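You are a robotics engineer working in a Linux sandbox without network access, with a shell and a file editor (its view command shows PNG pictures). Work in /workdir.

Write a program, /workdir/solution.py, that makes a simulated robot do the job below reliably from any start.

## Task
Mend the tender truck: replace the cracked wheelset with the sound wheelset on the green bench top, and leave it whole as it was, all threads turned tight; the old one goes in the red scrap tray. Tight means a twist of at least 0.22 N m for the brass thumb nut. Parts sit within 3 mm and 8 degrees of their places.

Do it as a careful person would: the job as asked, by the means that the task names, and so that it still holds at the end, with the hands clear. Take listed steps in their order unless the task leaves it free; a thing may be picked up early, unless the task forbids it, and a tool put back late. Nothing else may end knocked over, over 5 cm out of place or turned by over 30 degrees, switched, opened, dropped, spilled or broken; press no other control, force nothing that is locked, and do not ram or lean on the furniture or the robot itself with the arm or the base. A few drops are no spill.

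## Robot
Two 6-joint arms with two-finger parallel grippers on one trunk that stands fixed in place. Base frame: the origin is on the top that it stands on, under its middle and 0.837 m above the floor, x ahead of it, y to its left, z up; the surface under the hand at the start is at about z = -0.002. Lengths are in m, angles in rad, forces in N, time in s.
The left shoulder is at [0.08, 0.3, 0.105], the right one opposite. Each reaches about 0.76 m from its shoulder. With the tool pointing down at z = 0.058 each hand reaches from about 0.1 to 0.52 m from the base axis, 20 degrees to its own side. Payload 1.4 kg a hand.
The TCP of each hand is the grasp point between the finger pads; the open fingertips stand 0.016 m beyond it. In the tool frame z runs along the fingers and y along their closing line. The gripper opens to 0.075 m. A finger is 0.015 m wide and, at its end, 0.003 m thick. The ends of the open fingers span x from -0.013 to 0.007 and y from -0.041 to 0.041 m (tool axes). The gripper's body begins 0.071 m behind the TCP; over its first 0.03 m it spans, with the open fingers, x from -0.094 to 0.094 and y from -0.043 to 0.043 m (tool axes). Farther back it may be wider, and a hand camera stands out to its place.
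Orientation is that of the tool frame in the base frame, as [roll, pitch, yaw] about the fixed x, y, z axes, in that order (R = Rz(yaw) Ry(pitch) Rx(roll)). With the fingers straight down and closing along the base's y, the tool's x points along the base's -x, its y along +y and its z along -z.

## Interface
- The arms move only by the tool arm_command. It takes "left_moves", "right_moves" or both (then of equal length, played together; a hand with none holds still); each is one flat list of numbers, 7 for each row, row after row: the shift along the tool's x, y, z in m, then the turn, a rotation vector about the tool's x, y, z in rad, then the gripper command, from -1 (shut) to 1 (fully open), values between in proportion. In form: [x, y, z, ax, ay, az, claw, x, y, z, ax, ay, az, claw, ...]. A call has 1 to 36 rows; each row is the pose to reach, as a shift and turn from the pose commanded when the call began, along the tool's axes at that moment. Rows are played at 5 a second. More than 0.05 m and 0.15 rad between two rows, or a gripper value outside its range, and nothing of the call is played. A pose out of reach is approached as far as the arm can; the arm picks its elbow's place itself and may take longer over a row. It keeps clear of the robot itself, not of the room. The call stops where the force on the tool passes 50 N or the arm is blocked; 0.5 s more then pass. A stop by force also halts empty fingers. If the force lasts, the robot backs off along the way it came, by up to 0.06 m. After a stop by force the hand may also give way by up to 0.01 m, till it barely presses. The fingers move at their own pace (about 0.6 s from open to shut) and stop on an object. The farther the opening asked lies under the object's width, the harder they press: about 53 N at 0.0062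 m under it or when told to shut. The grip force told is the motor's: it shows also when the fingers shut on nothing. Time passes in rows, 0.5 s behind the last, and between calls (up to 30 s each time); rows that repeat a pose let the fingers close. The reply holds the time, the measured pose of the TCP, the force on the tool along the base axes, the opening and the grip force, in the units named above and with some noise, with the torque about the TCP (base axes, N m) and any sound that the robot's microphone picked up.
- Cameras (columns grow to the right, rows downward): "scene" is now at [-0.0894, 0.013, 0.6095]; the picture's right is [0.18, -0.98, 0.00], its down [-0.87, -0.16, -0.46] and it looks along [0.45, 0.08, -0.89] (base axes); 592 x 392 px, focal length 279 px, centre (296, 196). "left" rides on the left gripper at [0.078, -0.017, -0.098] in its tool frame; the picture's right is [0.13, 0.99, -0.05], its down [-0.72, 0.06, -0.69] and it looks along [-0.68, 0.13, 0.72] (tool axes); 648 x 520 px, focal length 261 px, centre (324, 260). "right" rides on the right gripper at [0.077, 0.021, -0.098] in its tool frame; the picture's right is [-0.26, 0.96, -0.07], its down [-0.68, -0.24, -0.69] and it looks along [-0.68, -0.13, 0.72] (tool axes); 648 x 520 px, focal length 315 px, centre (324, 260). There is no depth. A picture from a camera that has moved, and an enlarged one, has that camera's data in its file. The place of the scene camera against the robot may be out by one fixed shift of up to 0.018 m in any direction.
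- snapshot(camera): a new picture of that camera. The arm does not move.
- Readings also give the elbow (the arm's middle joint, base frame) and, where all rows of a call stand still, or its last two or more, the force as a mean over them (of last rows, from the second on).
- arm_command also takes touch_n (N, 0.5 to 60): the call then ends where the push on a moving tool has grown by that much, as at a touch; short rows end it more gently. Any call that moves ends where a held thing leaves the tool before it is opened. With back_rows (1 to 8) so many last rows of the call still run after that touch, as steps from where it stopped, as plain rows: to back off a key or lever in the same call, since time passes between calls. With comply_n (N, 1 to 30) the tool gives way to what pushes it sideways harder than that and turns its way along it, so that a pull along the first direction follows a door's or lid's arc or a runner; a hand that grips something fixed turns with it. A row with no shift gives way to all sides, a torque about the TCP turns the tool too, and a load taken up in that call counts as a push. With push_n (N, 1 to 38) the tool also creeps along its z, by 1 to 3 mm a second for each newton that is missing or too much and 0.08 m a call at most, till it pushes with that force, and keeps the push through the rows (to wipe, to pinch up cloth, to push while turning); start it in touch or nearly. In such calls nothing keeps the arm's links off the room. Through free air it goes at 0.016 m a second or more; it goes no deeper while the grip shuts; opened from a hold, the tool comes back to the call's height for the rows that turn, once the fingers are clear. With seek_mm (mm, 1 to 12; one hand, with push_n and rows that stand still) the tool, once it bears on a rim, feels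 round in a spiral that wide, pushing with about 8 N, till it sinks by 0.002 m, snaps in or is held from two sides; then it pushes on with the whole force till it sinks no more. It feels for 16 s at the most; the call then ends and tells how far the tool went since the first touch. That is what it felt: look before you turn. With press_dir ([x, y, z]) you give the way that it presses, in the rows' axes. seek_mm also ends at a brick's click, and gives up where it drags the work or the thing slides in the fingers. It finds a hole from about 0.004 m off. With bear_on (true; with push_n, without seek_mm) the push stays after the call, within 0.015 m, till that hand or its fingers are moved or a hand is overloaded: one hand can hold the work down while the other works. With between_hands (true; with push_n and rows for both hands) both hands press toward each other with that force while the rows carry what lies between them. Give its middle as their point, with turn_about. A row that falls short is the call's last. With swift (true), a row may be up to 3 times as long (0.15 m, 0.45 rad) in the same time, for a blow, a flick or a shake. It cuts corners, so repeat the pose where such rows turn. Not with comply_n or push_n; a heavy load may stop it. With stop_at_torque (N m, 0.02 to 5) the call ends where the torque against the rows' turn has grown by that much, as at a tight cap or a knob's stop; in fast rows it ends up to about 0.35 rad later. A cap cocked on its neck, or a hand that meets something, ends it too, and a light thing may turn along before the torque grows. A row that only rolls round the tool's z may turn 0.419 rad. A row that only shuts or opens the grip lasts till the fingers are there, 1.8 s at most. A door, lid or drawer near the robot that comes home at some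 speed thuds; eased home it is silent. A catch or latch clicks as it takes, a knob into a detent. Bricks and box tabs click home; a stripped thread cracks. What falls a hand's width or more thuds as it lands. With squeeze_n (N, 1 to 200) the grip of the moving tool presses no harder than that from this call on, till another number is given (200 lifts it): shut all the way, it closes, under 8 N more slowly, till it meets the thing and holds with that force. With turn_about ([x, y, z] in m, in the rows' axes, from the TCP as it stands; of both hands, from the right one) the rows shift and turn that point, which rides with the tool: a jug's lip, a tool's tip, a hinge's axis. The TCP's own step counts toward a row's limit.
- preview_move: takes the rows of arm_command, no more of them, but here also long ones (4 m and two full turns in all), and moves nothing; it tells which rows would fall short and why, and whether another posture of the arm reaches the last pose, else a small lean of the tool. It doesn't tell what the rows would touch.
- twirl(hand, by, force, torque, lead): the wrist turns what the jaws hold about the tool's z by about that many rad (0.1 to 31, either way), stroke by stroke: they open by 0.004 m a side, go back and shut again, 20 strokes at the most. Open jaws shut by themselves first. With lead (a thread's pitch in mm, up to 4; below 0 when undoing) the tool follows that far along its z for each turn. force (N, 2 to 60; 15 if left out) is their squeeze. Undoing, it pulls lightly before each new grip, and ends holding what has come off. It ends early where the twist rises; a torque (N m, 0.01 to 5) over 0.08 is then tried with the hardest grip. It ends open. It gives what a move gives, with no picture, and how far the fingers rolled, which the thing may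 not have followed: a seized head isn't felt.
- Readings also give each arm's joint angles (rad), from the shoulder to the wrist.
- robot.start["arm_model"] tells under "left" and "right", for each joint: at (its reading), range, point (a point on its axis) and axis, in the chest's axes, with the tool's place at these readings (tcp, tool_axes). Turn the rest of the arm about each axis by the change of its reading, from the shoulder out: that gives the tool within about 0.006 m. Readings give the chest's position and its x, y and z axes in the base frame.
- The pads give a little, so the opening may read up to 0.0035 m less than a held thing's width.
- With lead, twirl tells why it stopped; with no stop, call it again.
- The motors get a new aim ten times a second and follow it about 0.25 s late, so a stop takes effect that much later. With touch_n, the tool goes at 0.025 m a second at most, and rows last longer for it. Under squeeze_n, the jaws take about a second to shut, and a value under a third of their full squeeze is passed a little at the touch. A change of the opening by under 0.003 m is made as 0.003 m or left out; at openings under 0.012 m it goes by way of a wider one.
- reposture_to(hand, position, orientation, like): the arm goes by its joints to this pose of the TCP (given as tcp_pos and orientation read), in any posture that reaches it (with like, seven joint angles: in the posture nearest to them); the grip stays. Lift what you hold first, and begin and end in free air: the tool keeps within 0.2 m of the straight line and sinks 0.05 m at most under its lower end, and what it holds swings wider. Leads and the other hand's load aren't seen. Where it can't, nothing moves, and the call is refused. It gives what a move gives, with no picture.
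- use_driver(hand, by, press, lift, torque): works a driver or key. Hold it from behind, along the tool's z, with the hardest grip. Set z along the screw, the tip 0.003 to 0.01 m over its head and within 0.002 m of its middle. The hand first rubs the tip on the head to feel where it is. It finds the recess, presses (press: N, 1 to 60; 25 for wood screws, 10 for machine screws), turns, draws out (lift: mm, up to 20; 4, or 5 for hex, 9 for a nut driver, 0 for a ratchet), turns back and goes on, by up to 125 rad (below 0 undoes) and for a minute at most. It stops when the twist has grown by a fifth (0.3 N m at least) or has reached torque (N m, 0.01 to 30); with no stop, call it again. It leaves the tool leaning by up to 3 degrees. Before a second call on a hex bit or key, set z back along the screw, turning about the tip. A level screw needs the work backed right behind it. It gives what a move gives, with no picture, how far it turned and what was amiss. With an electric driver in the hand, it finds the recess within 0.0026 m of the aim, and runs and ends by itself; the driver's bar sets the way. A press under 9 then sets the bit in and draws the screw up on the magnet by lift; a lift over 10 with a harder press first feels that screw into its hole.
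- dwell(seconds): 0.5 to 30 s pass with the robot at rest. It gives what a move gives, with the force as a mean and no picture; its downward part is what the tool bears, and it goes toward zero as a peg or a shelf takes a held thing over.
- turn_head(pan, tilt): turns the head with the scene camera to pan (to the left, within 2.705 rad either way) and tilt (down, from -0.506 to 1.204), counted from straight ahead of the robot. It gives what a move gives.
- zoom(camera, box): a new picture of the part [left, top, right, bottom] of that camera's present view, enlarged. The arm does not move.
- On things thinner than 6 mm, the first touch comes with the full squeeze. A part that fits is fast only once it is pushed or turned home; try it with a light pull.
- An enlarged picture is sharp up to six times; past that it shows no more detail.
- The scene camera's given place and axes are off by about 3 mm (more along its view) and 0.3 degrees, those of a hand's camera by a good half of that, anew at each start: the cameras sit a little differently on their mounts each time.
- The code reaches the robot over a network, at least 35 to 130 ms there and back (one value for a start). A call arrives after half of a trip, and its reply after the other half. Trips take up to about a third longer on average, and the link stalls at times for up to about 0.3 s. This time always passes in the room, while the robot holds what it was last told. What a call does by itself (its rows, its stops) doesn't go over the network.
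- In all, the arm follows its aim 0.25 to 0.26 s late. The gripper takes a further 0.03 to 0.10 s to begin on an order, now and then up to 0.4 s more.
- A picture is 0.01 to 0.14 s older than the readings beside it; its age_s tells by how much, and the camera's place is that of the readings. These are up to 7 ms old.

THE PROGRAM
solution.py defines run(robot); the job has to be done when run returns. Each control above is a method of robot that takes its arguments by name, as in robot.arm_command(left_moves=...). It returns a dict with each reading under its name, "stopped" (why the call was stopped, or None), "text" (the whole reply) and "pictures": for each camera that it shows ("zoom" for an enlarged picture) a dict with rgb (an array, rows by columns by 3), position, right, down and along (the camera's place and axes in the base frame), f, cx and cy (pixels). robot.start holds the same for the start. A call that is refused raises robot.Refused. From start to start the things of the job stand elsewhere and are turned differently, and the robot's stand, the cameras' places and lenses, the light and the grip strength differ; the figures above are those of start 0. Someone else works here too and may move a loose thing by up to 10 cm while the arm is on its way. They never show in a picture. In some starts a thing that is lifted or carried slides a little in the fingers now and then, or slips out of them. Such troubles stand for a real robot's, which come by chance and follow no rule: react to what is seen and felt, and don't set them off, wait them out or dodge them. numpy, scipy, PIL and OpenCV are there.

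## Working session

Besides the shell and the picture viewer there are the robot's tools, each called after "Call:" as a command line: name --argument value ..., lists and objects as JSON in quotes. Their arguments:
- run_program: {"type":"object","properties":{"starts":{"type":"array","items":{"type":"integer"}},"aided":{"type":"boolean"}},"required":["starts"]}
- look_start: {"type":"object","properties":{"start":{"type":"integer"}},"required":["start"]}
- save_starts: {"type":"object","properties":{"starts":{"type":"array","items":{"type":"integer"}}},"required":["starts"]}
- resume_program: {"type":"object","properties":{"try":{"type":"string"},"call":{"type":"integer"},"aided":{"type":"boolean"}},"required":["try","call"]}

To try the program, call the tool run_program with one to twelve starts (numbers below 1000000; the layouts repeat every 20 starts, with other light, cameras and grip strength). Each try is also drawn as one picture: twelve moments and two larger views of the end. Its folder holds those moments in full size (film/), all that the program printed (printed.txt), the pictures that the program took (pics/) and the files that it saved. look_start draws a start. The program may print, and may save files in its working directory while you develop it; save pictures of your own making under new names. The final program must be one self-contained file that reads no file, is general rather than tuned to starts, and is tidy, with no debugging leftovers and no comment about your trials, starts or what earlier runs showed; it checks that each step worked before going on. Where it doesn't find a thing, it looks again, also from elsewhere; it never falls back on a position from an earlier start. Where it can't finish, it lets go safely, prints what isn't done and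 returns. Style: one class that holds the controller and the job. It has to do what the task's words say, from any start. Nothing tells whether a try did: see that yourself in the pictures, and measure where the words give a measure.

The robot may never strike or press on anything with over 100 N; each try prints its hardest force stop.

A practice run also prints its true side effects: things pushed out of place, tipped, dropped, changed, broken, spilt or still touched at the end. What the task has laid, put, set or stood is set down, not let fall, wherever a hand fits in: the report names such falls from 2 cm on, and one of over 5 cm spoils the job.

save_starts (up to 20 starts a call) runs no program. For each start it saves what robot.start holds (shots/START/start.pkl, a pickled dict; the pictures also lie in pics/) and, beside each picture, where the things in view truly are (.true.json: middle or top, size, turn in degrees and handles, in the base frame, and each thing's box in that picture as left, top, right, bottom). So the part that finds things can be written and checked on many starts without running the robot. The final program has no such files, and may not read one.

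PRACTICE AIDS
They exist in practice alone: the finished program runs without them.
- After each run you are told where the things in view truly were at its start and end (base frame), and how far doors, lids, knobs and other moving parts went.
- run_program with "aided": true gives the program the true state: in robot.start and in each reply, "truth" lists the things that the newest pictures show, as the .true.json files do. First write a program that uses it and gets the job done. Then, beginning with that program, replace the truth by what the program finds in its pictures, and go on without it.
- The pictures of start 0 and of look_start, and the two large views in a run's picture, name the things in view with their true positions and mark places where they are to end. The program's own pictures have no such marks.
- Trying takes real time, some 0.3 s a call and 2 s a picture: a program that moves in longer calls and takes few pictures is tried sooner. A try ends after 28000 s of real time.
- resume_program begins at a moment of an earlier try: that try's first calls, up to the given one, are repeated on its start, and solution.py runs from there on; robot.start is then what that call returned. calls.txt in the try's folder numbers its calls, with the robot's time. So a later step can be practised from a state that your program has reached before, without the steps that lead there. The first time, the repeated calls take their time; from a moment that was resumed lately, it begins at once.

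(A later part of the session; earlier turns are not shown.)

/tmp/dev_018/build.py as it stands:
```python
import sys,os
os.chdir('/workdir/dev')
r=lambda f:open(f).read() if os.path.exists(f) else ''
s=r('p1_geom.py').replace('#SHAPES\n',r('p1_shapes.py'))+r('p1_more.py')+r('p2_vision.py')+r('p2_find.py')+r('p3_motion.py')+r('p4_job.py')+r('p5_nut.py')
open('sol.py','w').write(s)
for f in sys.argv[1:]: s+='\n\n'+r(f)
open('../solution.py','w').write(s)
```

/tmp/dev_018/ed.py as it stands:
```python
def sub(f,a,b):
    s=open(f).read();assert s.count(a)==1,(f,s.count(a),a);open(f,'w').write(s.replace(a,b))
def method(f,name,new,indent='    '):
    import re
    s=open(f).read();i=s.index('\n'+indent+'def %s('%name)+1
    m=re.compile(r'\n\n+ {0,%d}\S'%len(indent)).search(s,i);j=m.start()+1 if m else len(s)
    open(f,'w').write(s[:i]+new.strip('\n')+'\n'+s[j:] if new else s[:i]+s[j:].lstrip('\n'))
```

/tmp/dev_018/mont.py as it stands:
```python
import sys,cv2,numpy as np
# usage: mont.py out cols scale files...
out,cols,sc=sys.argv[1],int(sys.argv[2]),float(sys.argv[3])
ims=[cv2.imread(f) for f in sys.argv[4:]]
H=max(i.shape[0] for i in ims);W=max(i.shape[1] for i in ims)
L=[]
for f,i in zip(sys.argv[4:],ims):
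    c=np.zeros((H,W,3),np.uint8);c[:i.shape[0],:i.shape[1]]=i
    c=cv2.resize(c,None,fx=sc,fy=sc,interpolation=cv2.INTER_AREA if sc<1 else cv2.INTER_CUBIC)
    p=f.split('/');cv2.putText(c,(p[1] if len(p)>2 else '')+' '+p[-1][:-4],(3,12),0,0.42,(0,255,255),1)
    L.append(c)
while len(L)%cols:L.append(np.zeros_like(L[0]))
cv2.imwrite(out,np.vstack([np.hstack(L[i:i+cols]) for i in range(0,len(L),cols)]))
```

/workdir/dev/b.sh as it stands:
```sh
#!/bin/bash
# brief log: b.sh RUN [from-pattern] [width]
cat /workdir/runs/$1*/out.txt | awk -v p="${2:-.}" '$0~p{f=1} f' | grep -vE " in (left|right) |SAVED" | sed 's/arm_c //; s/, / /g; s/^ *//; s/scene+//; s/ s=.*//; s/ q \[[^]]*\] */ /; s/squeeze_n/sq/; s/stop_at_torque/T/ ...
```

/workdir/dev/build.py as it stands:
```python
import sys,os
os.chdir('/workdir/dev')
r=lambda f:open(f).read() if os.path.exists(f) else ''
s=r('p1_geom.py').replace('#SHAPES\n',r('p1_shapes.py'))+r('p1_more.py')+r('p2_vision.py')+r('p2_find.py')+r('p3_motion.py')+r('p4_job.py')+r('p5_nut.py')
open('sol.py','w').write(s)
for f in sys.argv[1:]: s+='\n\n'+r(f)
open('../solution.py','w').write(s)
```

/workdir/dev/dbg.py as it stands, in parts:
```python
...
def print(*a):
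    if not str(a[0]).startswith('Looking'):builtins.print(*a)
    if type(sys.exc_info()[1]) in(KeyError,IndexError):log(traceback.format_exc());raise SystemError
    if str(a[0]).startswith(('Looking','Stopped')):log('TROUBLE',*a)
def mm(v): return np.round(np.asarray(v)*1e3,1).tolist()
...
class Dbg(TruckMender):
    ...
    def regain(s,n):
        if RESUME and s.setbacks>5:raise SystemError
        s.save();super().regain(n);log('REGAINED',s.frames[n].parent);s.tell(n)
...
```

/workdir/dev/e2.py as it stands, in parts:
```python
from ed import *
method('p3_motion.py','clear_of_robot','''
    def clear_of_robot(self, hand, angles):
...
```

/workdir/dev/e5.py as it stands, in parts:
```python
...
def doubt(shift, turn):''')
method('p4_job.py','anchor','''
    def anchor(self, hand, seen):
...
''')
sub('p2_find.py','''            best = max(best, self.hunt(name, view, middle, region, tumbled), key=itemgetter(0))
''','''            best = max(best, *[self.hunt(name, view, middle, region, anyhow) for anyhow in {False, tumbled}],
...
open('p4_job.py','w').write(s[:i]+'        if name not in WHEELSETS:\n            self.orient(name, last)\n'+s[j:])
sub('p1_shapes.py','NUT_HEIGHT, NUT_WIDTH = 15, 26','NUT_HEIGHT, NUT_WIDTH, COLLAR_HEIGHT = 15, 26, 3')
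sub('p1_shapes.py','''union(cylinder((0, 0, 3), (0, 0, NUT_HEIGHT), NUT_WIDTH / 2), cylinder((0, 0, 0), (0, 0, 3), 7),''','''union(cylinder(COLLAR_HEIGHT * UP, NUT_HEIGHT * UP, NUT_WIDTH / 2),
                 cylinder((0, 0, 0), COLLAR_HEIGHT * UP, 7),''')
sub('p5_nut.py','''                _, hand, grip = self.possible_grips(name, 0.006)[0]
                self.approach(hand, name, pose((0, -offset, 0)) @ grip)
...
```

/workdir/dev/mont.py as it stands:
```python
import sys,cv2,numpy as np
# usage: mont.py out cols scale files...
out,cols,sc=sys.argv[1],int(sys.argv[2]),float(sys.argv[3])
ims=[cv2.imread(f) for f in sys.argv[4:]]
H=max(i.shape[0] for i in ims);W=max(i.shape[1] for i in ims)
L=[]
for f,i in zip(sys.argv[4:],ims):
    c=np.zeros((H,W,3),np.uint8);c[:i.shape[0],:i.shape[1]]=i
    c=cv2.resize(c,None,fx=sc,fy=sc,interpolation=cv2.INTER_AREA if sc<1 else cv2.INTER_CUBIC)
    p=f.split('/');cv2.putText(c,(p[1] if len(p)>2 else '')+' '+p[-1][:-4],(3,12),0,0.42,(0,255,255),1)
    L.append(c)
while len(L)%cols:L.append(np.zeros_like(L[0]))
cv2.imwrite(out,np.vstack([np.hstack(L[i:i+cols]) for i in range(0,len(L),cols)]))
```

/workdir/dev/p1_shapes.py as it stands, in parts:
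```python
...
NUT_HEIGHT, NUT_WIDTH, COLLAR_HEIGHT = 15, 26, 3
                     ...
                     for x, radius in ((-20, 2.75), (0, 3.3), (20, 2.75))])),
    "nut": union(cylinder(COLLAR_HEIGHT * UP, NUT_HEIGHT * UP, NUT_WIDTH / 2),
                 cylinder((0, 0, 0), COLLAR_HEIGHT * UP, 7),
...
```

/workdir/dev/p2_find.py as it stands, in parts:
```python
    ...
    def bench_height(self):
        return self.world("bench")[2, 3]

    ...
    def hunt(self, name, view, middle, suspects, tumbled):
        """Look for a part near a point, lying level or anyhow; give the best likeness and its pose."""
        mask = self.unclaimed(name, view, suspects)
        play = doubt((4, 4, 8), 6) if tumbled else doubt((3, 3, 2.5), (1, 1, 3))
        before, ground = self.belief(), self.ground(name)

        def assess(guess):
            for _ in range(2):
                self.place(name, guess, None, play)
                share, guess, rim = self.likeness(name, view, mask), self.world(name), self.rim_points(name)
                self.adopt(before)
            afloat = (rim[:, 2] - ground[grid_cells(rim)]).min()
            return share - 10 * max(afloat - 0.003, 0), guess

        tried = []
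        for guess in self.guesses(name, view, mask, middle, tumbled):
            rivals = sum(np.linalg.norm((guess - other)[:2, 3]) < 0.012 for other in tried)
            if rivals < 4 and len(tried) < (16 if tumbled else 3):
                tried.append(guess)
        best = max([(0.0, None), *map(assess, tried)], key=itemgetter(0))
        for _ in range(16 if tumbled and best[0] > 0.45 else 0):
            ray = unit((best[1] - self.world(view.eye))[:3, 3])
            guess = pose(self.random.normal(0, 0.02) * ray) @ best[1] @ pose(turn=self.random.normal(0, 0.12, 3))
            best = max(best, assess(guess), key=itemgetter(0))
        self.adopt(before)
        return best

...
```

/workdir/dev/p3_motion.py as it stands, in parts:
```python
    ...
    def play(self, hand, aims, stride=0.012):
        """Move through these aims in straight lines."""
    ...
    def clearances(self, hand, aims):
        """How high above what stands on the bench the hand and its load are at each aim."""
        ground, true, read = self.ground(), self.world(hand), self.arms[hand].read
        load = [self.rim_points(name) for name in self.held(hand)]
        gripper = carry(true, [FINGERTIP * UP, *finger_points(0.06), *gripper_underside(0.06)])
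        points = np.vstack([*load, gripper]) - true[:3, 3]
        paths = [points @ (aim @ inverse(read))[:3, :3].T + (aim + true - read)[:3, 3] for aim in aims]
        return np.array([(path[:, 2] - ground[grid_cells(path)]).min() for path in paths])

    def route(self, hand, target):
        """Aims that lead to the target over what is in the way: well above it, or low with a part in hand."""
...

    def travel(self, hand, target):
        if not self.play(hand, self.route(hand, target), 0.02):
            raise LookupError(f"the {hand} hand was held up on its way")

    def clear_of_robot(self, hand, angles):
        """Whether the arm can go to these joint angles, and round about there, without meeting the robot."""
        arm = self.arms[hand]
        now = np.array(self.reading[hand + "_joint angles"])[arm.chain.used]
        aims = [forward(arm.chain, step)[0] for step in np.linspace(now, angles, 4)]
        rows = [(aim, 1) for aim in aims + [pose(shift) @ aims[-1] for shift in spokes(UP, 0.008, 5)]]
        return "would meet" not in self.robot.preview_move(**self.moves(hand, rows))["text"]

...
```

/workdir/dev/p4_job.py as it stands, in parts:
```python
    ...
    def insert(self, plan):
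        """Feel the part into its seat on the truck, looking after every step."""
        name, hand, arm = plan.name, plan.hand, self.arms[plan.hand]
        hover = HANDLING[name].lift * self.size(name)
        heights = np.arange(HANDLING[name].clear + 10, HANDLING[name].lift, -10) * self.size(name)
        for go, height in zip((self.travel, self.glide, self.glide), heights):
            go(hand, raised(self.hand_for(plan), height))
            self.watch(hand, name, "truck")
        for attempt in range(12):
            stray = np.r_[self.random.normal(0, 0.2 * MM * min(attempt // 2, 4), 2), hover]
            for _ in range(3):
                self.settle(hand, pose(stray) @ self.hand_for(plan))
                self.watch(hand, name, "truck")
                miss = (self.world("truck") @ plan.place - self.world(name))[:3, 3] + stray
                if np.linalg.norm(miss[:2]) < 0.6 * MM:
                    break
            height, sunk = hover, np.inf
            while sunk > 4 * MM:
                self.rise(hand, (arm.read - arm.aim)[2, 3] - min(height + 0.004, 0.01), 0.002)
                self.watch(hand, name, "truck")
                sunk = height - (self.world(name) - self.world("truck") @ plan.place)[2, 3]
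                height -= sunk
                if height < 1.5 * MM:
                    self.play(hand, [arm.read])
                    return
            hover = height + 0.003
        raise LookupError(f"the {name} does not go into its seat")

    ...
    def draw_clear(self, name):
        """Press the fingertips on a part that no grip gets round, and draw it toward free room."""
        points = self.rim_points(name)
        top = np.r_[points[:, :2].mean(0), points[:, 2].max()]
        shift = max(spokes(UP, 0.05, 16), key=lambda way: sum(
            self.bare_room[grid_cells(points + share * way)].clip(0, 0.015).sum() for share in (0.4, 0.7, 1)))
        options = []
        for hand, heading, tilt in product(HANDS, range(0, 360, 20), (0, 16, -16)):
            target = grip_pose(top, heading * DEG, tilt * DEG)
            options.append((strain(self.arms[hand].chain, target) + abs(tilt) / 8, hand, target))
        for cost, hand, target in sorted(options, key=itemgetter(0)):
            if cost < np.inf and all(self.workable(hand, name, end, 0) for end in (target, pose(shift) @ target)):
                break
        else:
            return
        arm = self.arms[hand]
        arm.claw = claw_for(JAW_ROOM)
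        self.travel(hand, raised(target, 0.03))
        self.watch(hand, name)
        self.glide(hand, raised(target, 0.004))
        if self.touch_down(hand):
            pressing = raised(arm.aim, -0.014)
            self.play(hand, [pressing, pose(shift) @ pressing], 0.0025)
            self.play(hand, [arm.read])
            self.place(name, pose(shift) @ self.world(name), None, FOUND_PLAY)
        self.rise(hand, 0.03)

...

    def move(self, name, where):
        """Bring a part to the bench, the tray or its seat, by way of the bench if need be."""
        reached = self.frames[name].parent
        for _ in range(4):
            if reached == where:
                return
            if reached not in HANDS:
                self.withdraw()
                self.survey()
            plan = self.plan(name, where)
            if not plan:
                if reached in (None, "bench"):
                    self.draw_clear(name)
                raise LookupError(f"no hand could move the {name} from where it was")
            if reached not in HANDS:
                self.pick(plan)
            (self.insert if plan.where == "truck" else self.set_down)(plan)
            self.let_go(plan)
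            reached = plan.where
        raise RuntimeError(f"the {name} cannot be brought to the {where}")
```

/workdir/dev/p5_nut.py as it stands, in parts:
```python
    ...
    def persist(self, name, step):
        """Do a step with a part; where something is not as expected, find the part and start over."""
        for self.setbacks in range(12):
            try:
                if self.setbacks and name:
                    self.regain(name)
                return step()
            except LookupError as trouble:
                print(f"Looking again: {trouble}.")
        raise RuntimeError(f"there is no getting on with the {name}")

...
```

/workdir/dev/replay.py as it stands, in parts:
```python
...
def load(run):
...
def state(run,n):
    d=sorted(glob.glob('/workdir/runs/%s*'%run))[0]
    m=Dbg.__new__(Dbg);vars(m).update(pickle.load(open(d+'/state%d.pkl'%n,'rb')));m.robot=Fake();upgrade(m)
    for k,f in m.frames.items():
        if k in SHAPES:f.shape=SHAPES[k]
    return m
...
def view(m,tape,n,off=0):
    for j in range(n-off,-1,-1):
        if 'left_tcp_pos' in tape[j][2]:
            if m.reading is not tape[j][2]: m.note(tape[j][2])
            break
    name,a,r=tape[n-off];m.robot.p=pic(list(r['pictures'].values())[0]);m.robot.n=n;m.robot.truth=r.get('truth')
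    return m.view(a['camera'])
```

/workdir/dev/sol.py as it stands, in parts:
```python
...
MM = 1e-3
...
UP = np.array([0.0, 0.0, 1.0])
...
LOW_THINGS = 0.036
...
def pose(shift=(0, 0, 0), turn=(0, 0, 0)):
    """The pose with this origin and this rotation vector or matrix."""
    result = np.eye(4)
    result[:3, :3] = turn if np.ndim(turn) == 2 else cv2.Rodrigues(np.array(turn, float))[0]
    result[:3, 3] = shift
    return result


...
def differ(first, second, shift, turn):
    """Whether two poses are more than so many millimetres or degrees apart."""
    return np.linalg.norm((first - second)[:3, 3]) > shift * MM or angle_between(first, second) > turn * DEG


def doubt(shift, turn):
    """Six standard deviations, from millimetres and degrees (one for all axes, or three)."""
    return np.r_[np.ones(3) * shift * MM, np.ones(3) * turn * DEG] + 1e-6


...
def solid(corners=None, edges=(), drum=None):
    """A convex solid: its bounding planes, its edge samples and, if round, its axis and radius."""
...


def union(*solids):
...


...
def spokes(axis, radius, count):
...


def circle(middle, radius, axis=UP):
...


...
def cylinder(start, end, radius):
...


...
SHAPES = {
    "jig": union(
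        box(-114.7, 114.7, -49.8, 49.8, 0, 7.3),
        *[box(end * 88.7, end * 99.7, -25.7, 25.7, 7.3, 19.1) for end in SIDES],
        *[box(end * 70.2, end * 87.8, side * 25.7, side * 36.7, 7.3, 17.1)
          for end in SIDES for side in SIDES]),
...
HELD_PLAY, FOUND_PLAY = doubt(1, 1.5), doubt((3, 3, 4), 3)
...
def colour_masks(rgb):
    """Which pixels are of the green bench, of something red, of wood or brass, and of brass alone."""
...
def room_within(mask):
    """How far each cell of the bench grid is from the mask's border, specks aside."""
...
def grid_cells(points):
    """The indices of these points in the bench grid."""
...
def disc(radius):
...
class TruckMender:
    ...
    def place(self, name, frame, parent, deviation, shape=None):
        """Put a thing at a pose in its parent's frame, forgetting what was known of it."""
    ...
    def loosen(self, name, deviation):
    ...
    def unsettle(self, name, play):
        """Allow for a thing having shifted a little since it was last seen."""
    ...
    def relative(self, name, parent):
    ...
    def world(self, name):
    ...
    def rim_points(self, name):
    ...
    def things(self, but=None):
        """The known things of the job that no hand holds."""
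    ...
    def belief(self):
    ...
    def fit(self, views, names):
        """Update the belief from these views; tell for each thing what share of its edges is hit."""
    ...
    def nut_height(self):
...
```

```bash
cd /workdir/dev && cat ins.py; for p in nut keeper spare; do echo == $p; python3 ins.py $p 027 023 | cut -c1-150; done
```

```text
# last in-hand estimate vs first seated estimate, per insertion: python3 ins.py nut 027 023
import sys,glob,re
name=sys.argv[1]
for run in sys.argv[2:]:
  for d in sorted(glob.glob('/workdir/runs/%s*'%run)):
    for part in open(d+'/out.txt').read().split('PLAN %s truck '%name)[1:]:
        part=re.split('STEP|TROUBLE|PLAN',part)[0];L=part.split('\n')
        k=[i for i,l in enumerate(L) if 'squeeze_n' in l]
        if len(k)<2:continue
        g=lambda M:[re.search(r'\[.*?\]',l)[0].replace(',','') for l in M if ' %s in truck'%name in l]
        a=g(L[k[0]:k[1]]);n=re.findall(r'fit@(\d+)','\n'.join(L[:k[1]]))[-1]
        print(d[-11:],L[0].split()[0],re.search('head.*tilt \S+',L[0])[0],len(a),*a[-2:],'->',g(L[k[1]:])[0],n)
== nut
027_start40 left head -60.0 tilt 0.0 22 [-0.8 0.5 18.5] [0.6 2.0 13.2] -> [0.0 0.1 15.2] 736
027_start41 right head 90.0 tilt 0.0 4 [-0.4 -0.2 21.1] [-0.1 0.0 15.0] -> [-0.0 0.0 15.8] 677
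027_start42 right head 90.0 tilt 0.0 6 [-0.4 1.1 22.6] [-0.3 0.9 14.8] -> [-0.0 -0.0 15.4] 837
027_start44 right head 90.0 tilt 0.0 5 [0.3 0.0 20.9] [0.1 -0.0 15.5] -> [0.0 0.0 15.8] 694
027_start45 left head -90.0 tilt 0.0 4 [0.1 0.3 20.4] [0.2 0.3 14.9] -> [0.0 0.1 15.1] 711
027_start46 right head 90.0 tilt 0.0 5 [-0.2 0.5 22.8] [-0.2 0.3 14.7] -> [-0.0 0.0 15.3] 723
027_start47 right head 90.0 tilt 0.0 6 [0.0 0.2 21.3] [0.1 0.3 14.4] -> [-0.0 0.1 14.6] 737
027_start48 left head -90.0 tilt 0.0 4 [-0.0 0.6 21.1] [-0.4 0.4 17.1] -> [-0.2 -0.0 14.7] 719
027_start48 right head 90.0 tilt 0.0 6 [-0.3 -0.3 24.3] [0.3 0.6 15.6] -> [-0.0 0.0 16.1] 1661
027_start49 right head 90.0 tilt 0.0 4 [-0.0 0.2 21.8] [0.1 0.4 14.8] -> [0.0 0.1 15.1] 684
027_start50 left head -60.0 tilt 0.0 4 [-0.4 0.1 20.8] [0.6 -0.4 14.1] -> [-0.1 0.0 15.3] 695
027_start51 right head 90.0 tilt 0.0 5 [0.4 0.4 22.5] [-0.0 0.2 14.2] -> [0.0 0.0 14.7] 647
027_start53 right head 90.0 tilt 0.0 9 [-0.2 0.3 23.1] [-0.3 0.3 15.1] -> [-0.0 0.0 15.3] 1447
023_start22 right head 60.0 tilt 0.0 5 [0.0 0.5 22.8] [-0.4 0.6 14.5] -> [-0.1 0.0 15.3] 687
023_start26 right head 90.0 tilt 0.0 6 [0.5 0.2 23.2] [-0.2 0.7 14.4] -> [-0.0 0.0 15.1] 682
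023_start27 right head 0.0 tilt 0.0 6 [0.0 0.6 19.5] [-0.2 0.4 14.3] -> [-0.1 0.1 14.5] 962
023_start29 right head 30.0 tilt 0.0 6 [0.0 0.5 22.4] [-0.2 0.6 14.9] -> [-0.1 0.1 15.2] 744
023_start30 left head -60.0 tilt 8.0 5 [0.2 0.4 21.8] [0.3 0.1 14.9] -> [0.0 0.0 15.4] 693
023_start32 left head -90.0 tilt 0.0 4 [0.3 0.2 20.8] [0.4 0.6 14.3] -> [-0.0 0.1 15.0] 679
023_start34 left head -90.0 tilt 0.0 6 [-0.1 0.1 22.9] [-0.5 1.0 14.0] -> [0.0 0.1 15.2] 643
023_start37 right head 60.0 tilt 0.0 4 [0.1 -0.5 22.1] [0.0 0.9 14.8] -> [-0.0 0.1 15.3] 674
023_start38 left head -60.0 tilt 8.0 6 [0.3 0.3 20.8] [0.2 0.4 14.8] -> [-0.0 0.1 15.2] 689
023_start39 right head 90.0 tilt 0.0 4 [0.2 -0.1 20.5] [-0.4 0.5 14.8] -> [-0.1 0.1 15.4] 698
023_start43 right head 90.0 tilt 0.0 6 [-0.5 -0.2 22.4] [-0.6 0.5 14.8] -> [-0.0 0.1 15.5] 669
== keeper
027_start40 left head 0.0 tilt 0.0 7 [-0.4 -0.5 5.6] [0.3 0.2 0.0] -> [0.1 0.1 -0.1] 562
027_start41 right head -180.0 tilt 0.0 7 [-0.2 -0.3 4.5] [-0.2 0.2 0.1] -> [-0.0 0.0 -0.0] 562
027_start42 right head -180.0 tilt 0.0 6 [0.6 -0.4 9.8] [0.3 -0.1 0.1] -> [0.1 -0.0 -0.1] 557
027_start44 right head -180.0 tilt 0.0 7 [0.1 0.2 5.3] [-0.1 0.3 -0.0] -> [-0.0 0.1 -0.0] 572
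027_start45 left head 0.0 tilt 0.0 10 [0.5 0.2 6.9] [0.2 0.1 0.4] -> [0.1 -0.0 -0.0] 596
027_start46 right head -180.0 tilt 0.0 8 [0.1 0.1 3.1] [0.1 -0.0 -0.1] -> [0.0 0.0 -0.0] 577
027_start47 left head 0.0 tilt 0.0 6 [0.2 0.6 7.7] [-0.0 0.2 0.6] -> [-0.0 0.0 0.0] 595
027_start48 left head 0.0 tilt 0.0 6 [-0.8 0.2 5.0] [-0.5 0.0 -0.0] -> [-0.2 -0.0 -0.0] 578
027_start49 left head 0.0 tilt 0.0 6 [-0.6 0.1 12.0] [-0.4 -0.0 0.9] -> [-0.1 -0.0 -0.0] 566
027_start50 left head 0.0 tilt 8.0 6 [-0.4 -0.1 2.9] [-0.4 -0.3 0.0] -> [-0.1 -0.0 -0.1] 540
027_start51 right head -180.0 tilt 0.0 6 [-0.4 0.3 5.7] [-0.0 0.0 0.1] -> [-0.0 -0.0 -0.0] 558
027_start53 right head -180.0 tilt 0.0 8 [0.6 0.3 7.9] [0.2 -0.0 0.7] -> [0.1 -0.0 -0.0] 1376
023_start22 right head -180.0 tilt 0.0 8 [-0.2 0.0 5.4] [0.3 -0.6 0.2] -> [0.1 -0.1 -0.1] 551
023_start26 right head -180.0 tilt 0.0 6 [0.1 0.4 8.0] [0.3 0.0 0.0] -> [0.2 -0.0 -0.1] 538
023_start27 left head 0.0 tilt 0.0 6 [0.1 0.1 4.1] [0.0 -0.0 0.4] -> [-0.0 -0.0 -0.0] 746
023_start29 left head 0.0 tilt 0.0 5 [-0.6 -0.9 10.3] [-0.1 -0.4 0.3] -> [-0.0 -0.2 -0.1] 617
023_start30 left head 0.0 tilt 0.0 10 [-0.4 0.0 5.6] [-0.4 0.1 1.4] -> [-0.2 -0.1 -0.1] 539
023_start32 left head 0.0 tilt 0.0 6 [0.6 0.2 5.5] [0.2 -0.0 -0.1] -> [0.1 -0.1 -0.1] 547
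023_start34 left head 0.0 tilt 0.0 5 [0.5 -0.2 8.3] [0.0 -0.4 -0.0] -> [-0.2 -0.2 -0.1] 518
023_start37 right head -180.0 tilt 0.0 8 [0.0 -0.8 6.2] [0.1 -0.5 0.1] -> [-0.0 -0.3 -0.1] 541
023_start38 left head 0.0 tilt 8.0 8 [-0.0 -0.4 3.8] [0.4 -0.1 0.3] -> [0.1 -0.1 -0.1] 565
023_start39 right head -180.0 tilt 0.0 7 [-0.4 0.6 5.7] [0.1 -0.1 0.0] -> [0.1 -0.1 -0.1] 564
023_start43 right head -180.0 tilt 0.0 7 [0.4 -0.1 4.7] [0.0 0.1 0.1] -> [0.0 0.0 -0.0] 535
== spare
027_start40 right head -180.0 tilt 0.0 8 [54.1 0.4 -2.6] [53.9 0.3 -5.2] -> [53.9 0.3 -5.3] 460
027_start41 right head -180.0 tilt 0.0 8 [54.1 0.1 -3.1] [54.3 0.0 -4.8] -> [54.2 0.0 -5.2] 461
027_start42 right head -180.0 tilt 0.0 8 [53.2 0.3 0.4] [53.6 -0.1 -5.0] -> [53.8 1.8 -5.3] 456
027_start44 right head -180.0 tilt 0.0 9 [54.2 1.3 -3.5] [54.2 1.3 -5.0] -> [53.9 1.3 -5.3] 467
027_start45 right head 0.0 tilt 0.0 9 [54.2 -0.9 -1.6] [53.9 -0.5 -5.0] -> [54.0 -0.5 -5.3] 487
027_start46 right head 0.0 tilt 0.0 9 [53.7 -0.6 -1.1] [53.5 -0.3 -5.1] -> [53.7 -0.1 -5.4] 465
027_start47 right head -180.0 tilt 0.0 6 [53.6 0.4 5.4] [53.9 0.3 -3.9] -> [54.2 0.3 -5.3] 493
027_start48 left head -180.0 tilt 0.0 9 [53.9 -0.7 -3.4] [53.9 -0.8 -4.9] -> [54.3 -0.7 -5.3] 476
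027_start49 right head 0.0 tilt 0.0 9 [53.7 0.6 -1.9] [53.8 0.6 -5.1] -> [53.9 0.7 -5.3] 467
027_start50 right head -180.0 tilt 0.0 7 [53.8 -0.2 -2.1] [53.6 -0.1 -5.0] -> [53.8 0.0 -5.3] 441
027_start51 right head 0.0 tilt 0.0 9 [54.0 0.7 -3.3] [53.7 0.9 -5.1] -> [53.8 1.0 -5.3] 456
027_start53 right head 0.0 tilt 0.0 7 [53.6 -0.4 4.6] [53.8 -0.4 -5.0] -> [53.9 -0.4 -5.2] 1163
023_start22 right head 0.0 tilt 0.0 9 [53.6 0.6 -2.7] [53.6 0.6 -5.2] -> [53.7 0.8 -5.4] 440
023_start26 right head 0.0 tilt 0.0 9 [53.8 0.4 -1.5] [53.6 0.7 -5.1] -> [53.7 0.8 -5.3] 435
023_start27 right head 0.0 tilt 0.0 8 [54.1 0.0 6.3] [54.1 0.2 -4.7] -> [54.1 0.2 -5.3] 639
023_start29 right head 0.0 tilt 0.0 9 [53.2 0.6 0.7] [53.7 0.1 -5.1] -> [53.8 0.1 -5.3] 444
023_start30 right head -180.0 tilt 0.0 6 [53.6 0.3 4.1] [53.9 -0.5 -5.0] -> [53.8 -0.1 -5.4] 424
023_start32 right head -180.0 tilt 0.0 7 [53.8 0.1 -2.0] [53.6 0.1 -5.1] -> [53.8 0.2 -5.3] 448
023_start34 right head 0.0 tilt 0.0 7 [53.5 0.3 -3.4] [53.5 0.3 -5.0] -> [53.6 0.3 -5.3] 425
023_start37 right head -180.0 tilt 0.0 9 [53.0 0.8 0.8] [53.7 0.5 -5.0] -> [54.0 3.6 -5.3] 439
023_start38 right head 0.0 tilt 0.0 9 [54.2 -0.0 -0.7] [53.6 0.6 -5.3] -> [53.7 0.6 -5.4] 462
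023_start39 right head -180.0 tilt 0.0 8 [54.2 0.1 -2.4] [53.9 0.5 -4.9] -> [54.0 0.5 -5.2] 466
023_start43 right head -180.0 tilt 0.0 7 [53.6 0.1 -2.1] [53.6 0.2 -5.0] -> [53.8 0.2 -5.3] 432/workdir/dev/ins.py:12: SyntaxWarning: invalid escape sequence '\S'
  print(d[-11:],L[0].split()[0],re.search('head.*tilt \S+',L[0])[0],len(a),*a[-2:],'->',g(L[k[1]:])[0],n)
/workdir/dev/ins.py:12: SyntaxWarning: invalid escape sequence '\S'
  print(d[-11:],L[0].split()[0],re.search('head.*tilt \S+',L[0])[0],len(a),*a[-2:],'->',g(L[k[1]:])[0],n)
/workdir/dev/ins.py:12: SyntaxWarning: invalid escape sequence '\S'
  print(d[-11:],L[0].split()[0],re.search('head.*tilt \S+',L[0])[0],len(a),*a[-2:],'->',g(L[k[1]:])[0],n)
```

```bash
cd /workdir/dev && ./b.sh 027_start40 "PLAN nut truck" 130 | sed -n 14,75p | grep -vE "^[0-9]"; python3 mont.py /tmp/a.png 2 1.0 ../runs/027_start40/f736_*.jpg
```

```text
nut [-98.5 -138.5 -48.4] [-0.6 0.6 93.7] | true [0.174 0.138 0.013] -158.0 0 err [-2.2 -4.2 0.8]
fit@676 left jig=0.85 truck=0.71 nut=0.77 keeper=0.93 sound=0.74 spare=0.74
nut [-0.2 -1.2 28.4] [-0.3 -0.5 119.8] | true [0.309 0.02 0.097] -132.0 0 err [1.6 -0.8 -0.7]
fit@679 left jig=0.86 truck=0.74 nut=0.81 keeper=0.94 sound=0.73 spare=0.73
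nut [-0.5 0.6 20.5] [-0.0 -0.2 120.1] | true [0.311 0.02 0.089] -132.0 1 err [1.7 -0.7 -1.1]
fit@682 left jig=0.85 truck=0.74 nut=0.78 keeper=0.93 sound=0.74 spare=0.74
nut [0.1 -0.6 20.4] [-0.1 0.3 120.0] | true [0.309 0.019 0.089] -132.0 1 err [2.4 -0.3 -1.3]
fit@685 left jig=0.86 truck=0.74 nut=0.80 keeper=0.94 sound=0.73 spare=0.74
nut [0.3 -0.2 21.2] [-0.1 0.4 119.8] | true [0.309 0.019 0.09] -132.0 1 err [2.7 -0.5 -1.4]
fit@688 left jig=0.83 truck=0.75 nut=0.85 keeper=0.92 sound=0.72 spare=0.74
nut [1.0 0.4 17.5] [-0.3 -0.9 119.9] | true [0.31 0.018 0.086] -132.0 1 err [2.2 -0.2 -1.4]
fit@691 left jig=0.83 truck=0.77 nut=0.86 keeper=0.92 sound=0.72 spare=0.74
nut [1.0 0.5 17.4] [-0.3 -1.0 119.9] | true [0.31 0.018 0.086] -132.0 1 err [2.3 -0.2 -1.4]
fit@694 left jig=0.85 truck=0.74 nut=0.81 keeper=0.93 sound=0.73 spare=0.74
nut [0.6 1.4 21.0] [-0.1 0.2 119.9] | true [0.311 0.019 0.09] -132.0 1 err [2.4 -0.8 -1.6]
fit@697 left jig=0.85 truck=0.74 nut=0.83 keeper=0.93 sound=0.74 spare=0.73
nut [-0.2 1.4 19.7] [0.3 0.4 120.1] | true [0.311 0.02 0.089] -132.0 2 err [2.4 -1.1 -2.0]
fit@700 left jig=0.84 truck=0.74 nut=0.83 keeper=0.94 sound=0.72 spare=0.74
nut [0.4 -0.6 19.5] [-0.0 0.2 119.9] | true [0.309 0.019 0.089] -132.0 1 err [2.3 -0.5 -2.2]
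fit@703 left jig=0.83 truck=0.76 nut=0.84 keeper=0.91 sound=0.74 spare=0.74
nut [0.9 -0.1 17.2] [-0.0 -0.8 120.0] | true [0.309 0.019 0.086] -132.0 1 err [2.6 -1.0 -1.6]
fit@706 left jig=0.85 truck=0.74 nut=0.84 keeper=0.94 sound=0.74 spare=0.74
nut [0.7 -0.2 20.1] [-0.1 0.1 119.9] | true [0.309 0.019 0.089] -132.0 2 err [2.7 -0.9 -1.5]
fit@709 left jig=0.85 truck=0.75 nut=0.85 keeper=0.93 sound=0.72 spare=0.74
nut [0.2 -0.1 19.2] [0.1 0.4 120.0] | true [0.309 0.019 0.088] -132.0 2 err [2.9 -0.4 -1.6]
fit@712 left jig=0.84 truck=0.73 nut=0.85 keeper=0.92 sound=0.73 spare=0.74
nut [0.2 -0.1 17.2] [0.2 -0.0 120.0] | true [0.309 0.019 0.086] -132.0 1 err [2.8 -0.4 -1.7]
fit@715 left jig=0.84 truck=0.74 nut=0.85 keeper=0.93 sound=0.73 spare=0.73
nut [0.6 0.5 20.3] [-0.1 0.2 120.0] | true [0.31 0.019 0.09] -132.0 2 err [2.4 -0.7 -2.3]
fit@718 left jig=0.85 truck=0.75 nut=0.81 keeper=0.93 sound=0.73 spare=0.74
nut [0.1 -0.6 18.9] [0.0 0.4 120.0] | true [0.309 0.019 0.088] -132.0 2 err [2.3 -0.2 -1.8]
fit@721 left jig=0.86 truck=0.74 nut=0.83 keeper=0.94 sound=0.72 spare=0.74
nut [0.5 -0.3 19.8] [-0.1 0.3 120.1] | true [0.309 0.019 0.089] -132.0 2 err [2.6 -0.6 -1.9]
fit@724 left jig=0.84 truck=0.76 nut=0.84 keeper=0.92 sound=0.72 spare=0.74
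nut [0.4 -0.4 17.2] [-0.3 -0.2 120.1] | true [0.309 0.019 0.086] -132.0 1 err [2.4 -0.5 -1.6]
fit@727 left jig=0.85 truck=0.73 nut=0.84 keeper=0.94 sound=0.74 spare=0.74
nut [0.3 0.4 19.3] [-0.2 0.3 120.1] | true [0.31 0.019 0.088] -132.0 2 err [2.3 -0.5 -1.4]
fit@730 left jig=0.85 truck=0.76 nut=0.83 keeper=0.93 sound=0.74 spare=0.74
nut [-0.4 1.1 21.3] [-0.3 0.3 120.1] | true [0.311 0.02 0.091] -132.0 2 err [2.1 -0.7 -2.2]
fit@733 left jig=0.85 truck=0.74 nut=0.86 keeper=0.92 sound=0.73 spare=0.75
nut [-0.8 0.5 18.5] [-0.1 0.4 120.2] | true [0.31 0.02 0.088] -132.0 2 err [2.5 -0.4 -2.2]
```

View /tmp/a.png

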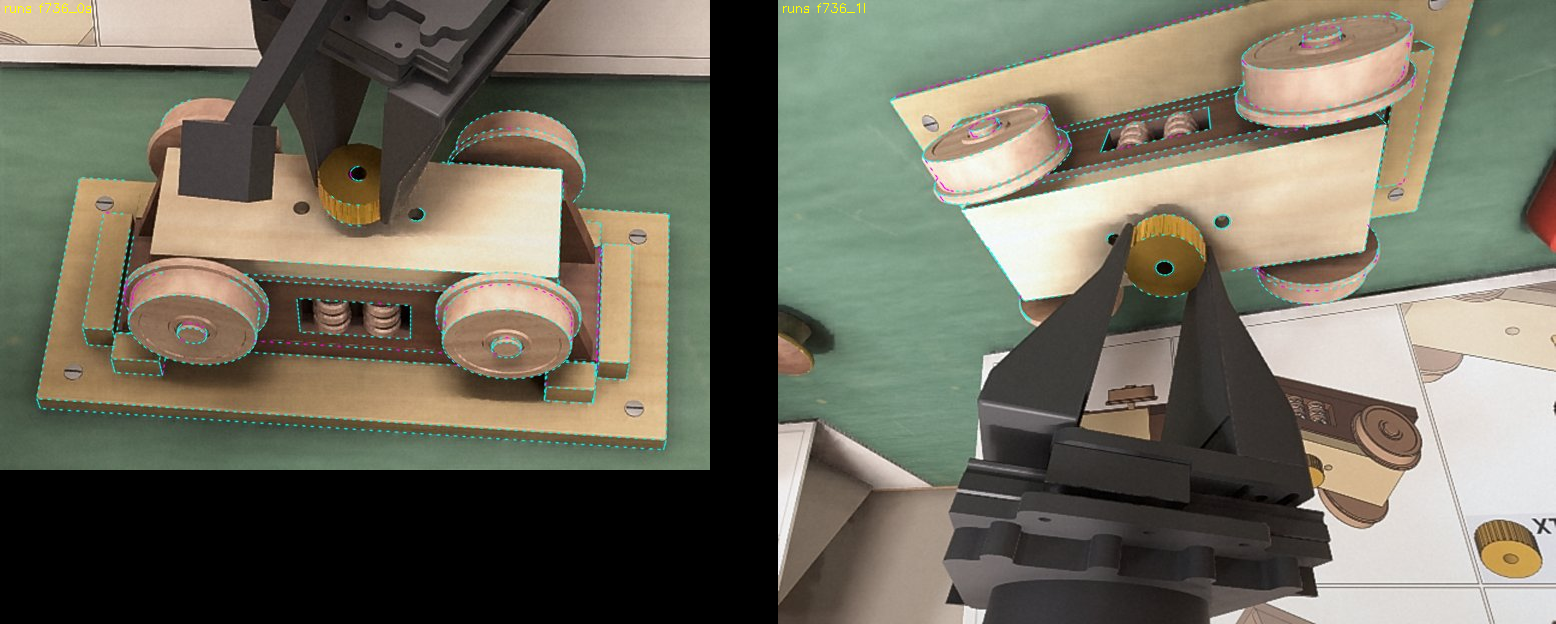

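```bash
cd /workdir/dev && cat replay.py; cat t14.py | head -40; ls ../runs/027_start40 | grep state
```

```text
# offline access to a run: load(run) -> tape with pictures; state(run,n) -> Dbg object; view(m,tape,n)
import pickle,glob,os,sys
os.makedirs('/tmp/rp',exist_ok=True);os.chdir('/tmp/rp')
exec(open('/workdir/dev/sol.py').read());exec(open('/workdir/dev/dbg.py').read())
def log(*a):print(*a)
def load(run):
    d=sorted(glob.glob('/workdir/runs/%s*'%run))[0];tape=pickle.load(open(d+'/tape.pkl','rb'))
    files=[f for f in sorted(glob.glob(d+'/pics/*.png'),key=lambda f:int(os.path.basename(f).split('_')[0])) if '/000_' not in f]
    k=0 if os.path.exists(d+'/pics/000_scene.png') else len(tape[0][2]['pictures'])
    for i,(n,a,r) in enumerate(tape):
        for c,p in r['pictures'].items():
            if i==0:p['file']=d+'/pics/000_%s.png'%c
            elif k<len(files):p['file']=files[k];k+=1
    return tape
def pic(p):
    return {**p,'rgb':cv2.imread(p['file'])[...,::-1].copy()}
class Fake:
    Refused=Exception;n=0;truth=None
    def zoom(s,**k):return {'pictures':{'zoom':s.p}}
    def preview_move(s,**k):s.n+=1;return {'text':''}
    def snapshot(s,camera):return {'pictures':{camera:s.p}}
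def state(run,n):
    d=sorted(glob.glob('/workdir/runs/%s*'%run))[0]
    m=Dbg.__new__(Dbg);vars(m).update(pickle.load(open(d+'/state%d.pkl'%n,'rb')));m.robot=Fake();upgrade(m)
    for k,f in m.frames.items():
        if k in SHAPES:f.shape=SHAPES[k]
    return m
def fresh(tape):
    F=Fake();r=tape[0][2];F.start={**r,'pictures':{c:pic(p) for c,p in r['pictures'].items()}};return Dbg(F)
def view(m,tape,n,off=0):
    for j in range(n-off,-1,-1):
        if 'left_tcp_pos' in tape[j][2]:
            if m.reading is not tape[j][2]: m.note(tape[j][2])
            break
    name,a,r=tape[n-off];m.robot.p=pic(list(r['pictures'].values())[0]);m.robot.n=n;m.robot.truth=r.get('truth')
    return m.view(a['camera'])
exec(open('/workdir/dev/replay.py').read())
Dbg.DRAW=False;log=lambda *a:None;ims=[]
for s,st,name,calls in ((25,151,'nut',[157]),(2,146,'nut',[152]),(19,158,'nut',[164]),(19,741,'nut',[747]),(36,149,'nut',[155]),(24,156,'nut',[162]),(25,273,'spare',[279,282]),(19,337,'spare',[342,346]),(25,350,'keeper',[356,358]),(23,241,'keeper',[247,249]),(23,197,'keeper',[203]),(31,306,'keeper',[312]),(28,210,'keeper',[216]),(36,287,'keeper',[293,296,297]),(36,301,'keeper',[306,307,309])):
  run='018_start%d'%s;T=load(run)
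  for n in calls:
    m=state(run,st);last=m.world(name)[:3,3];m.place(name,pose(-UP),None,doubt(0,0));m.first_sight=m.from_above(view(m,T,10));view(m,T,calls[0]-1);S=m.newcomers(last)
    v=view(m,T,n);mid=m.points_at(v,np.array([296.,196]),.03)
    t=time.time();q,b=m.hunt(name,v,mid,grown(S,.015),True);m.place(name,b if q else pose(),None,FOUND_PLAY);W=m.spot(name,(0,0,4.5));x=''
    if name=='nut':
        for F in [m.spot(name,(0,0,9),u)@pose(-9*m.size(name)*UP) for u in((0,0,0),(np.pi,0,0))]:
            B=m.belief();m.place(name,F,None,FOUND_PLAY*.5);x+=' up%.1f:%.2f'%(F[2,2],m.fit([v],[name])[name]);m.adopt(B)
    print(s,n,name,'%.2f %.0fs'%(q,time.time()-t),mm(W[:3,3]),dg(np.arccos(W[2,2])),[(t['centre'],t['tilt']) for t in m.robot.truth if ' '+name in t['name'] and 'centre' in t],x)
    ims.append(m.draw(v,[name],.75))
ims=[cv2.resize(i,(370,245)) for i in ims[:1]+ims[6:]]
while len(ims)%4:ims.append(ims[0]*0)
cv2.imwrite('/tmp/a.png',np.vstack([np.hstack(ims[i:i+4]) for i in range(0,len(ims),4)]))
state146.pkl
state22.pkl
state272.pkl
state333.pkl
state388.pkl
state465.pkl
state567.pkl
state741.pkl
state862.pkl
```

```bash
cd /workdir/dev && cat > t21.py <<'E'
exec(open('/workdir/dev/replay.py').read())
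import re
Dbg.DRAW=False;log=lambda *a:None
def nut(r,c=7,h=2.9):return union(cylinder(3*UP,15*UP,r),cylinder((0,0,0),3*UP,c),solid(edges=[circle((0,0,z),h) for z in (0,15)]))
C={40:736,41:677,42:837,44:694,45:711,46:723,47:737,49:684,50:695,51:647}
res={}
for s,n in C.items():
    run='027_start%d'%s;T=load(run);st=min(k for k in (int(re.findall(r'state(\d+)',f)[0]) for f in glob.glob('/workdir/runs/%s/state*'%run)) if k>n)
    line=[]
    for r in (13,12.85,12.7):
        SHAPES['nut']=nut(r);m=state(run,st);z0=m.nut_height();h=T[n][1]['camera']
        V=[view(m,T,n-1),view(m,T,n)]
        m.place('nut',m.relative('nut',h),h,HELD_PLAY);names=['jig','truck','nut','keeper','sound','spare']
        for k in range(5):
            for x in names:m.unsettle(x,1)
            m.loosen(h,doubt(.5,.2));q=m.fit(V,names)
        e=m.relative('nut','truck')[:3,3]-(0,0,z0*MM);res.setdefault(r,[]).append(e);line+=[mm(e),'%.2f'%q['nut']]
    print(s,h,*line)
for r in res:print(r,mm(np.mean(res[r],0)),mm(np.std(res[r],0)))
E
OMP_NUM_THREADS=1 python3 t21.py
```

```text
Traceback (most recent call last):
  File "/workdir/dev/t21.py", line 12, in <module>
    V=[view(m,T,n-1),view(m,T,n)]
       ~~~~^^^^^^^^^
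  File "<string>", line 36, in view
  File "<string>", line 658, in view
  File "<string>", line 254, in gripper_shape
TypeError: 'list' object is not callable
```

```bash
cd /workdir/dev && sed -i 's/line=\[\]/row=[]/; s/line+=/row+=/; s/\*line)/*row)/' t21.py && OMP_NUM_THREADS=1 python3 t21.py
```

```text
40 left [0.3, 1.1, -1.0] 0.90 [0.1, 0.8, -0.5] 0.91 [0.0, 0.5, -0.0] 0.93
41 right [0.1, 0.4, -0.9] 0.86 [0.1, 0.2, -0.8] 0.89 [0.1, 0.0, -0.5] 0.90
42 right [-0.1, 0.9, -1.2] 0.93 [0.1, 0.5, -0.5] 0.94 [0.2, 0.2, 0.0] 0.93
44 right [0.4, 0.3, -0.5] 0.86 [0.2, 0.2, -0.4] 0.91 [0.2, 0.1, -0.2] 0.94
45 left [0.1, 0.3, -0.1] 0.84 [-0.1, 0.2, 0.3] 0.90 [-0.2, 0.0, 0.6] 0.90
46 right [-0.2, 0.6, -1.0] 0.89 [-0.1, 0.5, -0.6] 0.94 [0.0, 0.2, -0.2] 0.96
47 right [0.3, 0.4, 0.0] 0.86 [0.2, 0.2, 0.2] 0.92 [0.3, 0.0, 0.5] 0.94
49 right [0.3, 0.6, -0.4] 0.87 [0.2, 0.4, -0.2] 0.94 [0.3, 0.3, 0.1] 0.96
50 left [0.9, -0.4, -1.5] 0.91 [0.6, -0.2, -1.0] 0.90 [0.2, -0.0, -0.4] 0.89
51 right [0.2, -0.2, -0.3] 0.85 [0.1, 0.1, -0.2] 0.88 [0.2, 0.0, 0.1] 0.89
13 [0.2, 0.4, -0.7] [0.3, 0.4, 0.5]
12.85 [0.1, 0.3, -0.4] [0.2, 0.3, 0.4]
12.7 [0.1, 0.1, -0.0] [0.2, 0.2, 0.3]
```

```bash
cd /workdir/dev && mkdir -p bak027 && cp p[1-5]_*.py bak027/ && cat > e.py <<'E'
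from ed import *
sub('p1_shapes.py','NUT_HEIGHT * UP, NUT_WIDTH / 2),','NUT_HEIGHT * UP, 12.7),')
sub('p4_job.py','if height < 1.5 * MM:','if height < 1.2 * MM:')
method('p3_motion.py','travel','''
    def travel(self, hand, target):
        arm = self.arms[hand]
        if not self.play(hand, self.route(hand, target), 0.02):
            raise LookupError(f"the {hand} hand was held up on its way")
        if differ(arm.aim, arm.read, 8, 8):
            arm.aim = arm.read  # a row that fell short has left the robot with another aim
''')
sub('p3_motion.py','''        rows = [(aim, 1) for aim in aims + [pose(shift) @ aims[-1] for shift in spokes(UP, 0.008, 5)]]
''','''        aims += [pose(shift + rise * UP) @ aims[-1] for rise in (0, 0.015) for shift in spokes(UP, 0.008, 5)]
        rows = [(aim, 1) for aim in aims]
''')
sub('p4_job.py','shift = max(spokes(UP, 0.05, 16)','shift = max(spokes(UP, 0.035, 16)')
sub('p4_job.py','''        reached = self.frames[name].parent
''','''        reached = self.frames[name].parent or ("bench" if self.lies_flat(name) else None)
''')
sub('p4_job.py','''    def move(self, name, where):''','''    def lies_flat(self, name):
        """Whether a part lies flat on a bare stretch of the bench."""
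        points = self.rim_points(name)
        return points[:, 2].max() < self.bench_height() + 0.02 and self.bare_at_first()[grid_cells(points)].all()

    def move(self, name, where):''')
method('p2_find.py','ground','''
    def bare_at_first(self):
        return room_within(colour_masks(self.first_sight).green) > 0

    def ground(self, bare_cells, but=None):
        """The height of what stands on, or close by, each cell of the bench grid."""
        heights = np.float32(self.bench_height() + LOW_THINGS * ~bare_cells)
        for name in self.things(but):
            points = self.rim_points(name)
            np.maximum.at(heights, grid_cells(points), points[:, 2])
        return cv2.dilate(heights, disc(0.015))
''')
sub('p2_find.py','self.belief(), self.ground(name)','self.belief(), self.ground(self.bare_at_first(), name)')
sub('p3_motion.py','self.ground(), self.world(hand)','self.ground(self.bare_room > 0), self.world(hand)')
sub('p5_nut.py','for self.setbacks in range(12):','for self.setbacks in range(18):')
E
python3 e.py
cat x9.py
```

```text
RESUME=('023_start33',125)
def trial(m):
    first=[1]
    def step():
        if first:first.pop();raise LookupError('resume')
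        m.move('nut','bench');m.move('nut','truck')
    m.persist('nut',step);m.withdraw();m.view('scene');m.tell('nut')
```

```bash
cd /workdir/dev && ls ../runs/027_start48 | grep state | tr '\n' ' '; sed -i "s/RESUME=.*/RESUME=('027_start48',875)/; s/m.move('nut','bench');//" x9.py && sed -i 's/s.setbacks>5:raise/s.setbacks>9:raise/' dbg.py && python3 build.py dbg.py x9.py; sed -n 873,877p ../runs/027_start48/calls.txt | cut -c1-100
```

```text
state1138.pkl state1273.pkl state1413.pkl state1509.pkl state160.pkl state1666.pkl state1799.pkl state24.pkl state290.pkl state351.pkl state409.pkl state481.pkl state583.pkl state724.pkl state875.pkl state993.pkl 873 676.7 s arm_command
874 676.8 s zoom
875 676.9 s snapshot
876 686.1 s arm_command
877 686.2 s zoom
```

Call:
resume_program --try "027_start48" --call 875 --aided true

```text
start 48: the program ran to its end; ended at 1062 s after 256 calls; force stops 0; side effects: none; picture: runs/028_start48/film.png
truly, at the start (base frame, m): sound wheelset middle [0.29, 0.134, 0.049], turned -84.0 degrees; sound wheelset middle [0.163, -0.105, 0.027], turned 85.0 degrees; maple keeper plate middle [0.295, 0.081, 0.058], turned -84.0 degrees; brass thumb nut middle [0.295, 0.081, 0.07], turned -84.0 degrees; cracked wheelset middle [0.301, 0.028, 0.049], turned -84.0 degrees; red scrap tray top [0.279, 0.277, 0.002], turned -87.0 degrees; round smokebox front middle [0.439, -0.269, 0.019], turned -134.0 degrees; brass bell middle [0.326, -0.338, 0.022], turned -110.0 degrees; tender truck leaflet middle [0.489, 0.224, 0.11], turned -79.0 degrees; tall oak dome middle [0.309, -0.385, 0.026], turned -110.0 degrees; long dowel-hole holder middle [0.301, -0.405, 0.006], turned -110.0 degrees; red scrap tray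 middle [0.279, 0.277, 0.01], turned -87.0 degrees; red headlamp middle [0.291, -0.432, 0.021], turned -20.0 degrees; banded locomotive boiler middle [0.406, -0.509, 0.048], turned -97.0 degrees; walnut tender truck middle [0.295, 0.081, 0.04], turned -84.0 degrees; locomotive boiler leaflet middle [0.626, -0.481, 0.11], turned -84.0 degrees
truly, at the end (base frame, m): sound wheelset middle [0.289, 0.134, 0.049], turned -84.0 degrees; sound wheelset middle [0.3, 0.028, 0.049], turned 96.0 degrees; maple keeper plate middle [0.295, 0.082, 0.058], turned -84.0 degrees; brass thumb nut middle [0.053, 0.115, 0.006], turned -99.0 degrees; brass bell middle [0.326, -0.338, 0.022], turned -110.0 degrees; tall oak dome middle [0.309, -0.385, 0.026], turned -110.0 degrees; red headlamp middle [0.291, -0.432, 0.021], turned -20.0 degrees; long dowel-hole holder middle [0.301, -0.405, 0.006], turned -110.0 degrees; round smokebox front middle [0.439, -0.269, 0.019], turned -134.0 degrees; banded locomotive boiler middle [0.406, -0.509, 0.048], turned -97.0 degrees; walnut tender truck middle [0.295, 0.081, 0.04], turned -84.0 degrees; notched wheelset holder middle [0.163, -0.105, 0.015], turned -95.0 degrees; red scrap tray middle [0.279, 0.277, 0.01], turned -87.0 degrees; short dowel-hole holder middle [0.29, -0.627, 0.006], turned -84.0 degrees; locomotive boiler leaflet middle [0.626, -0.481, 0.11], turned -84.0 degrees
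EXC RuntimeError: the nut is nowhere to be seen
```

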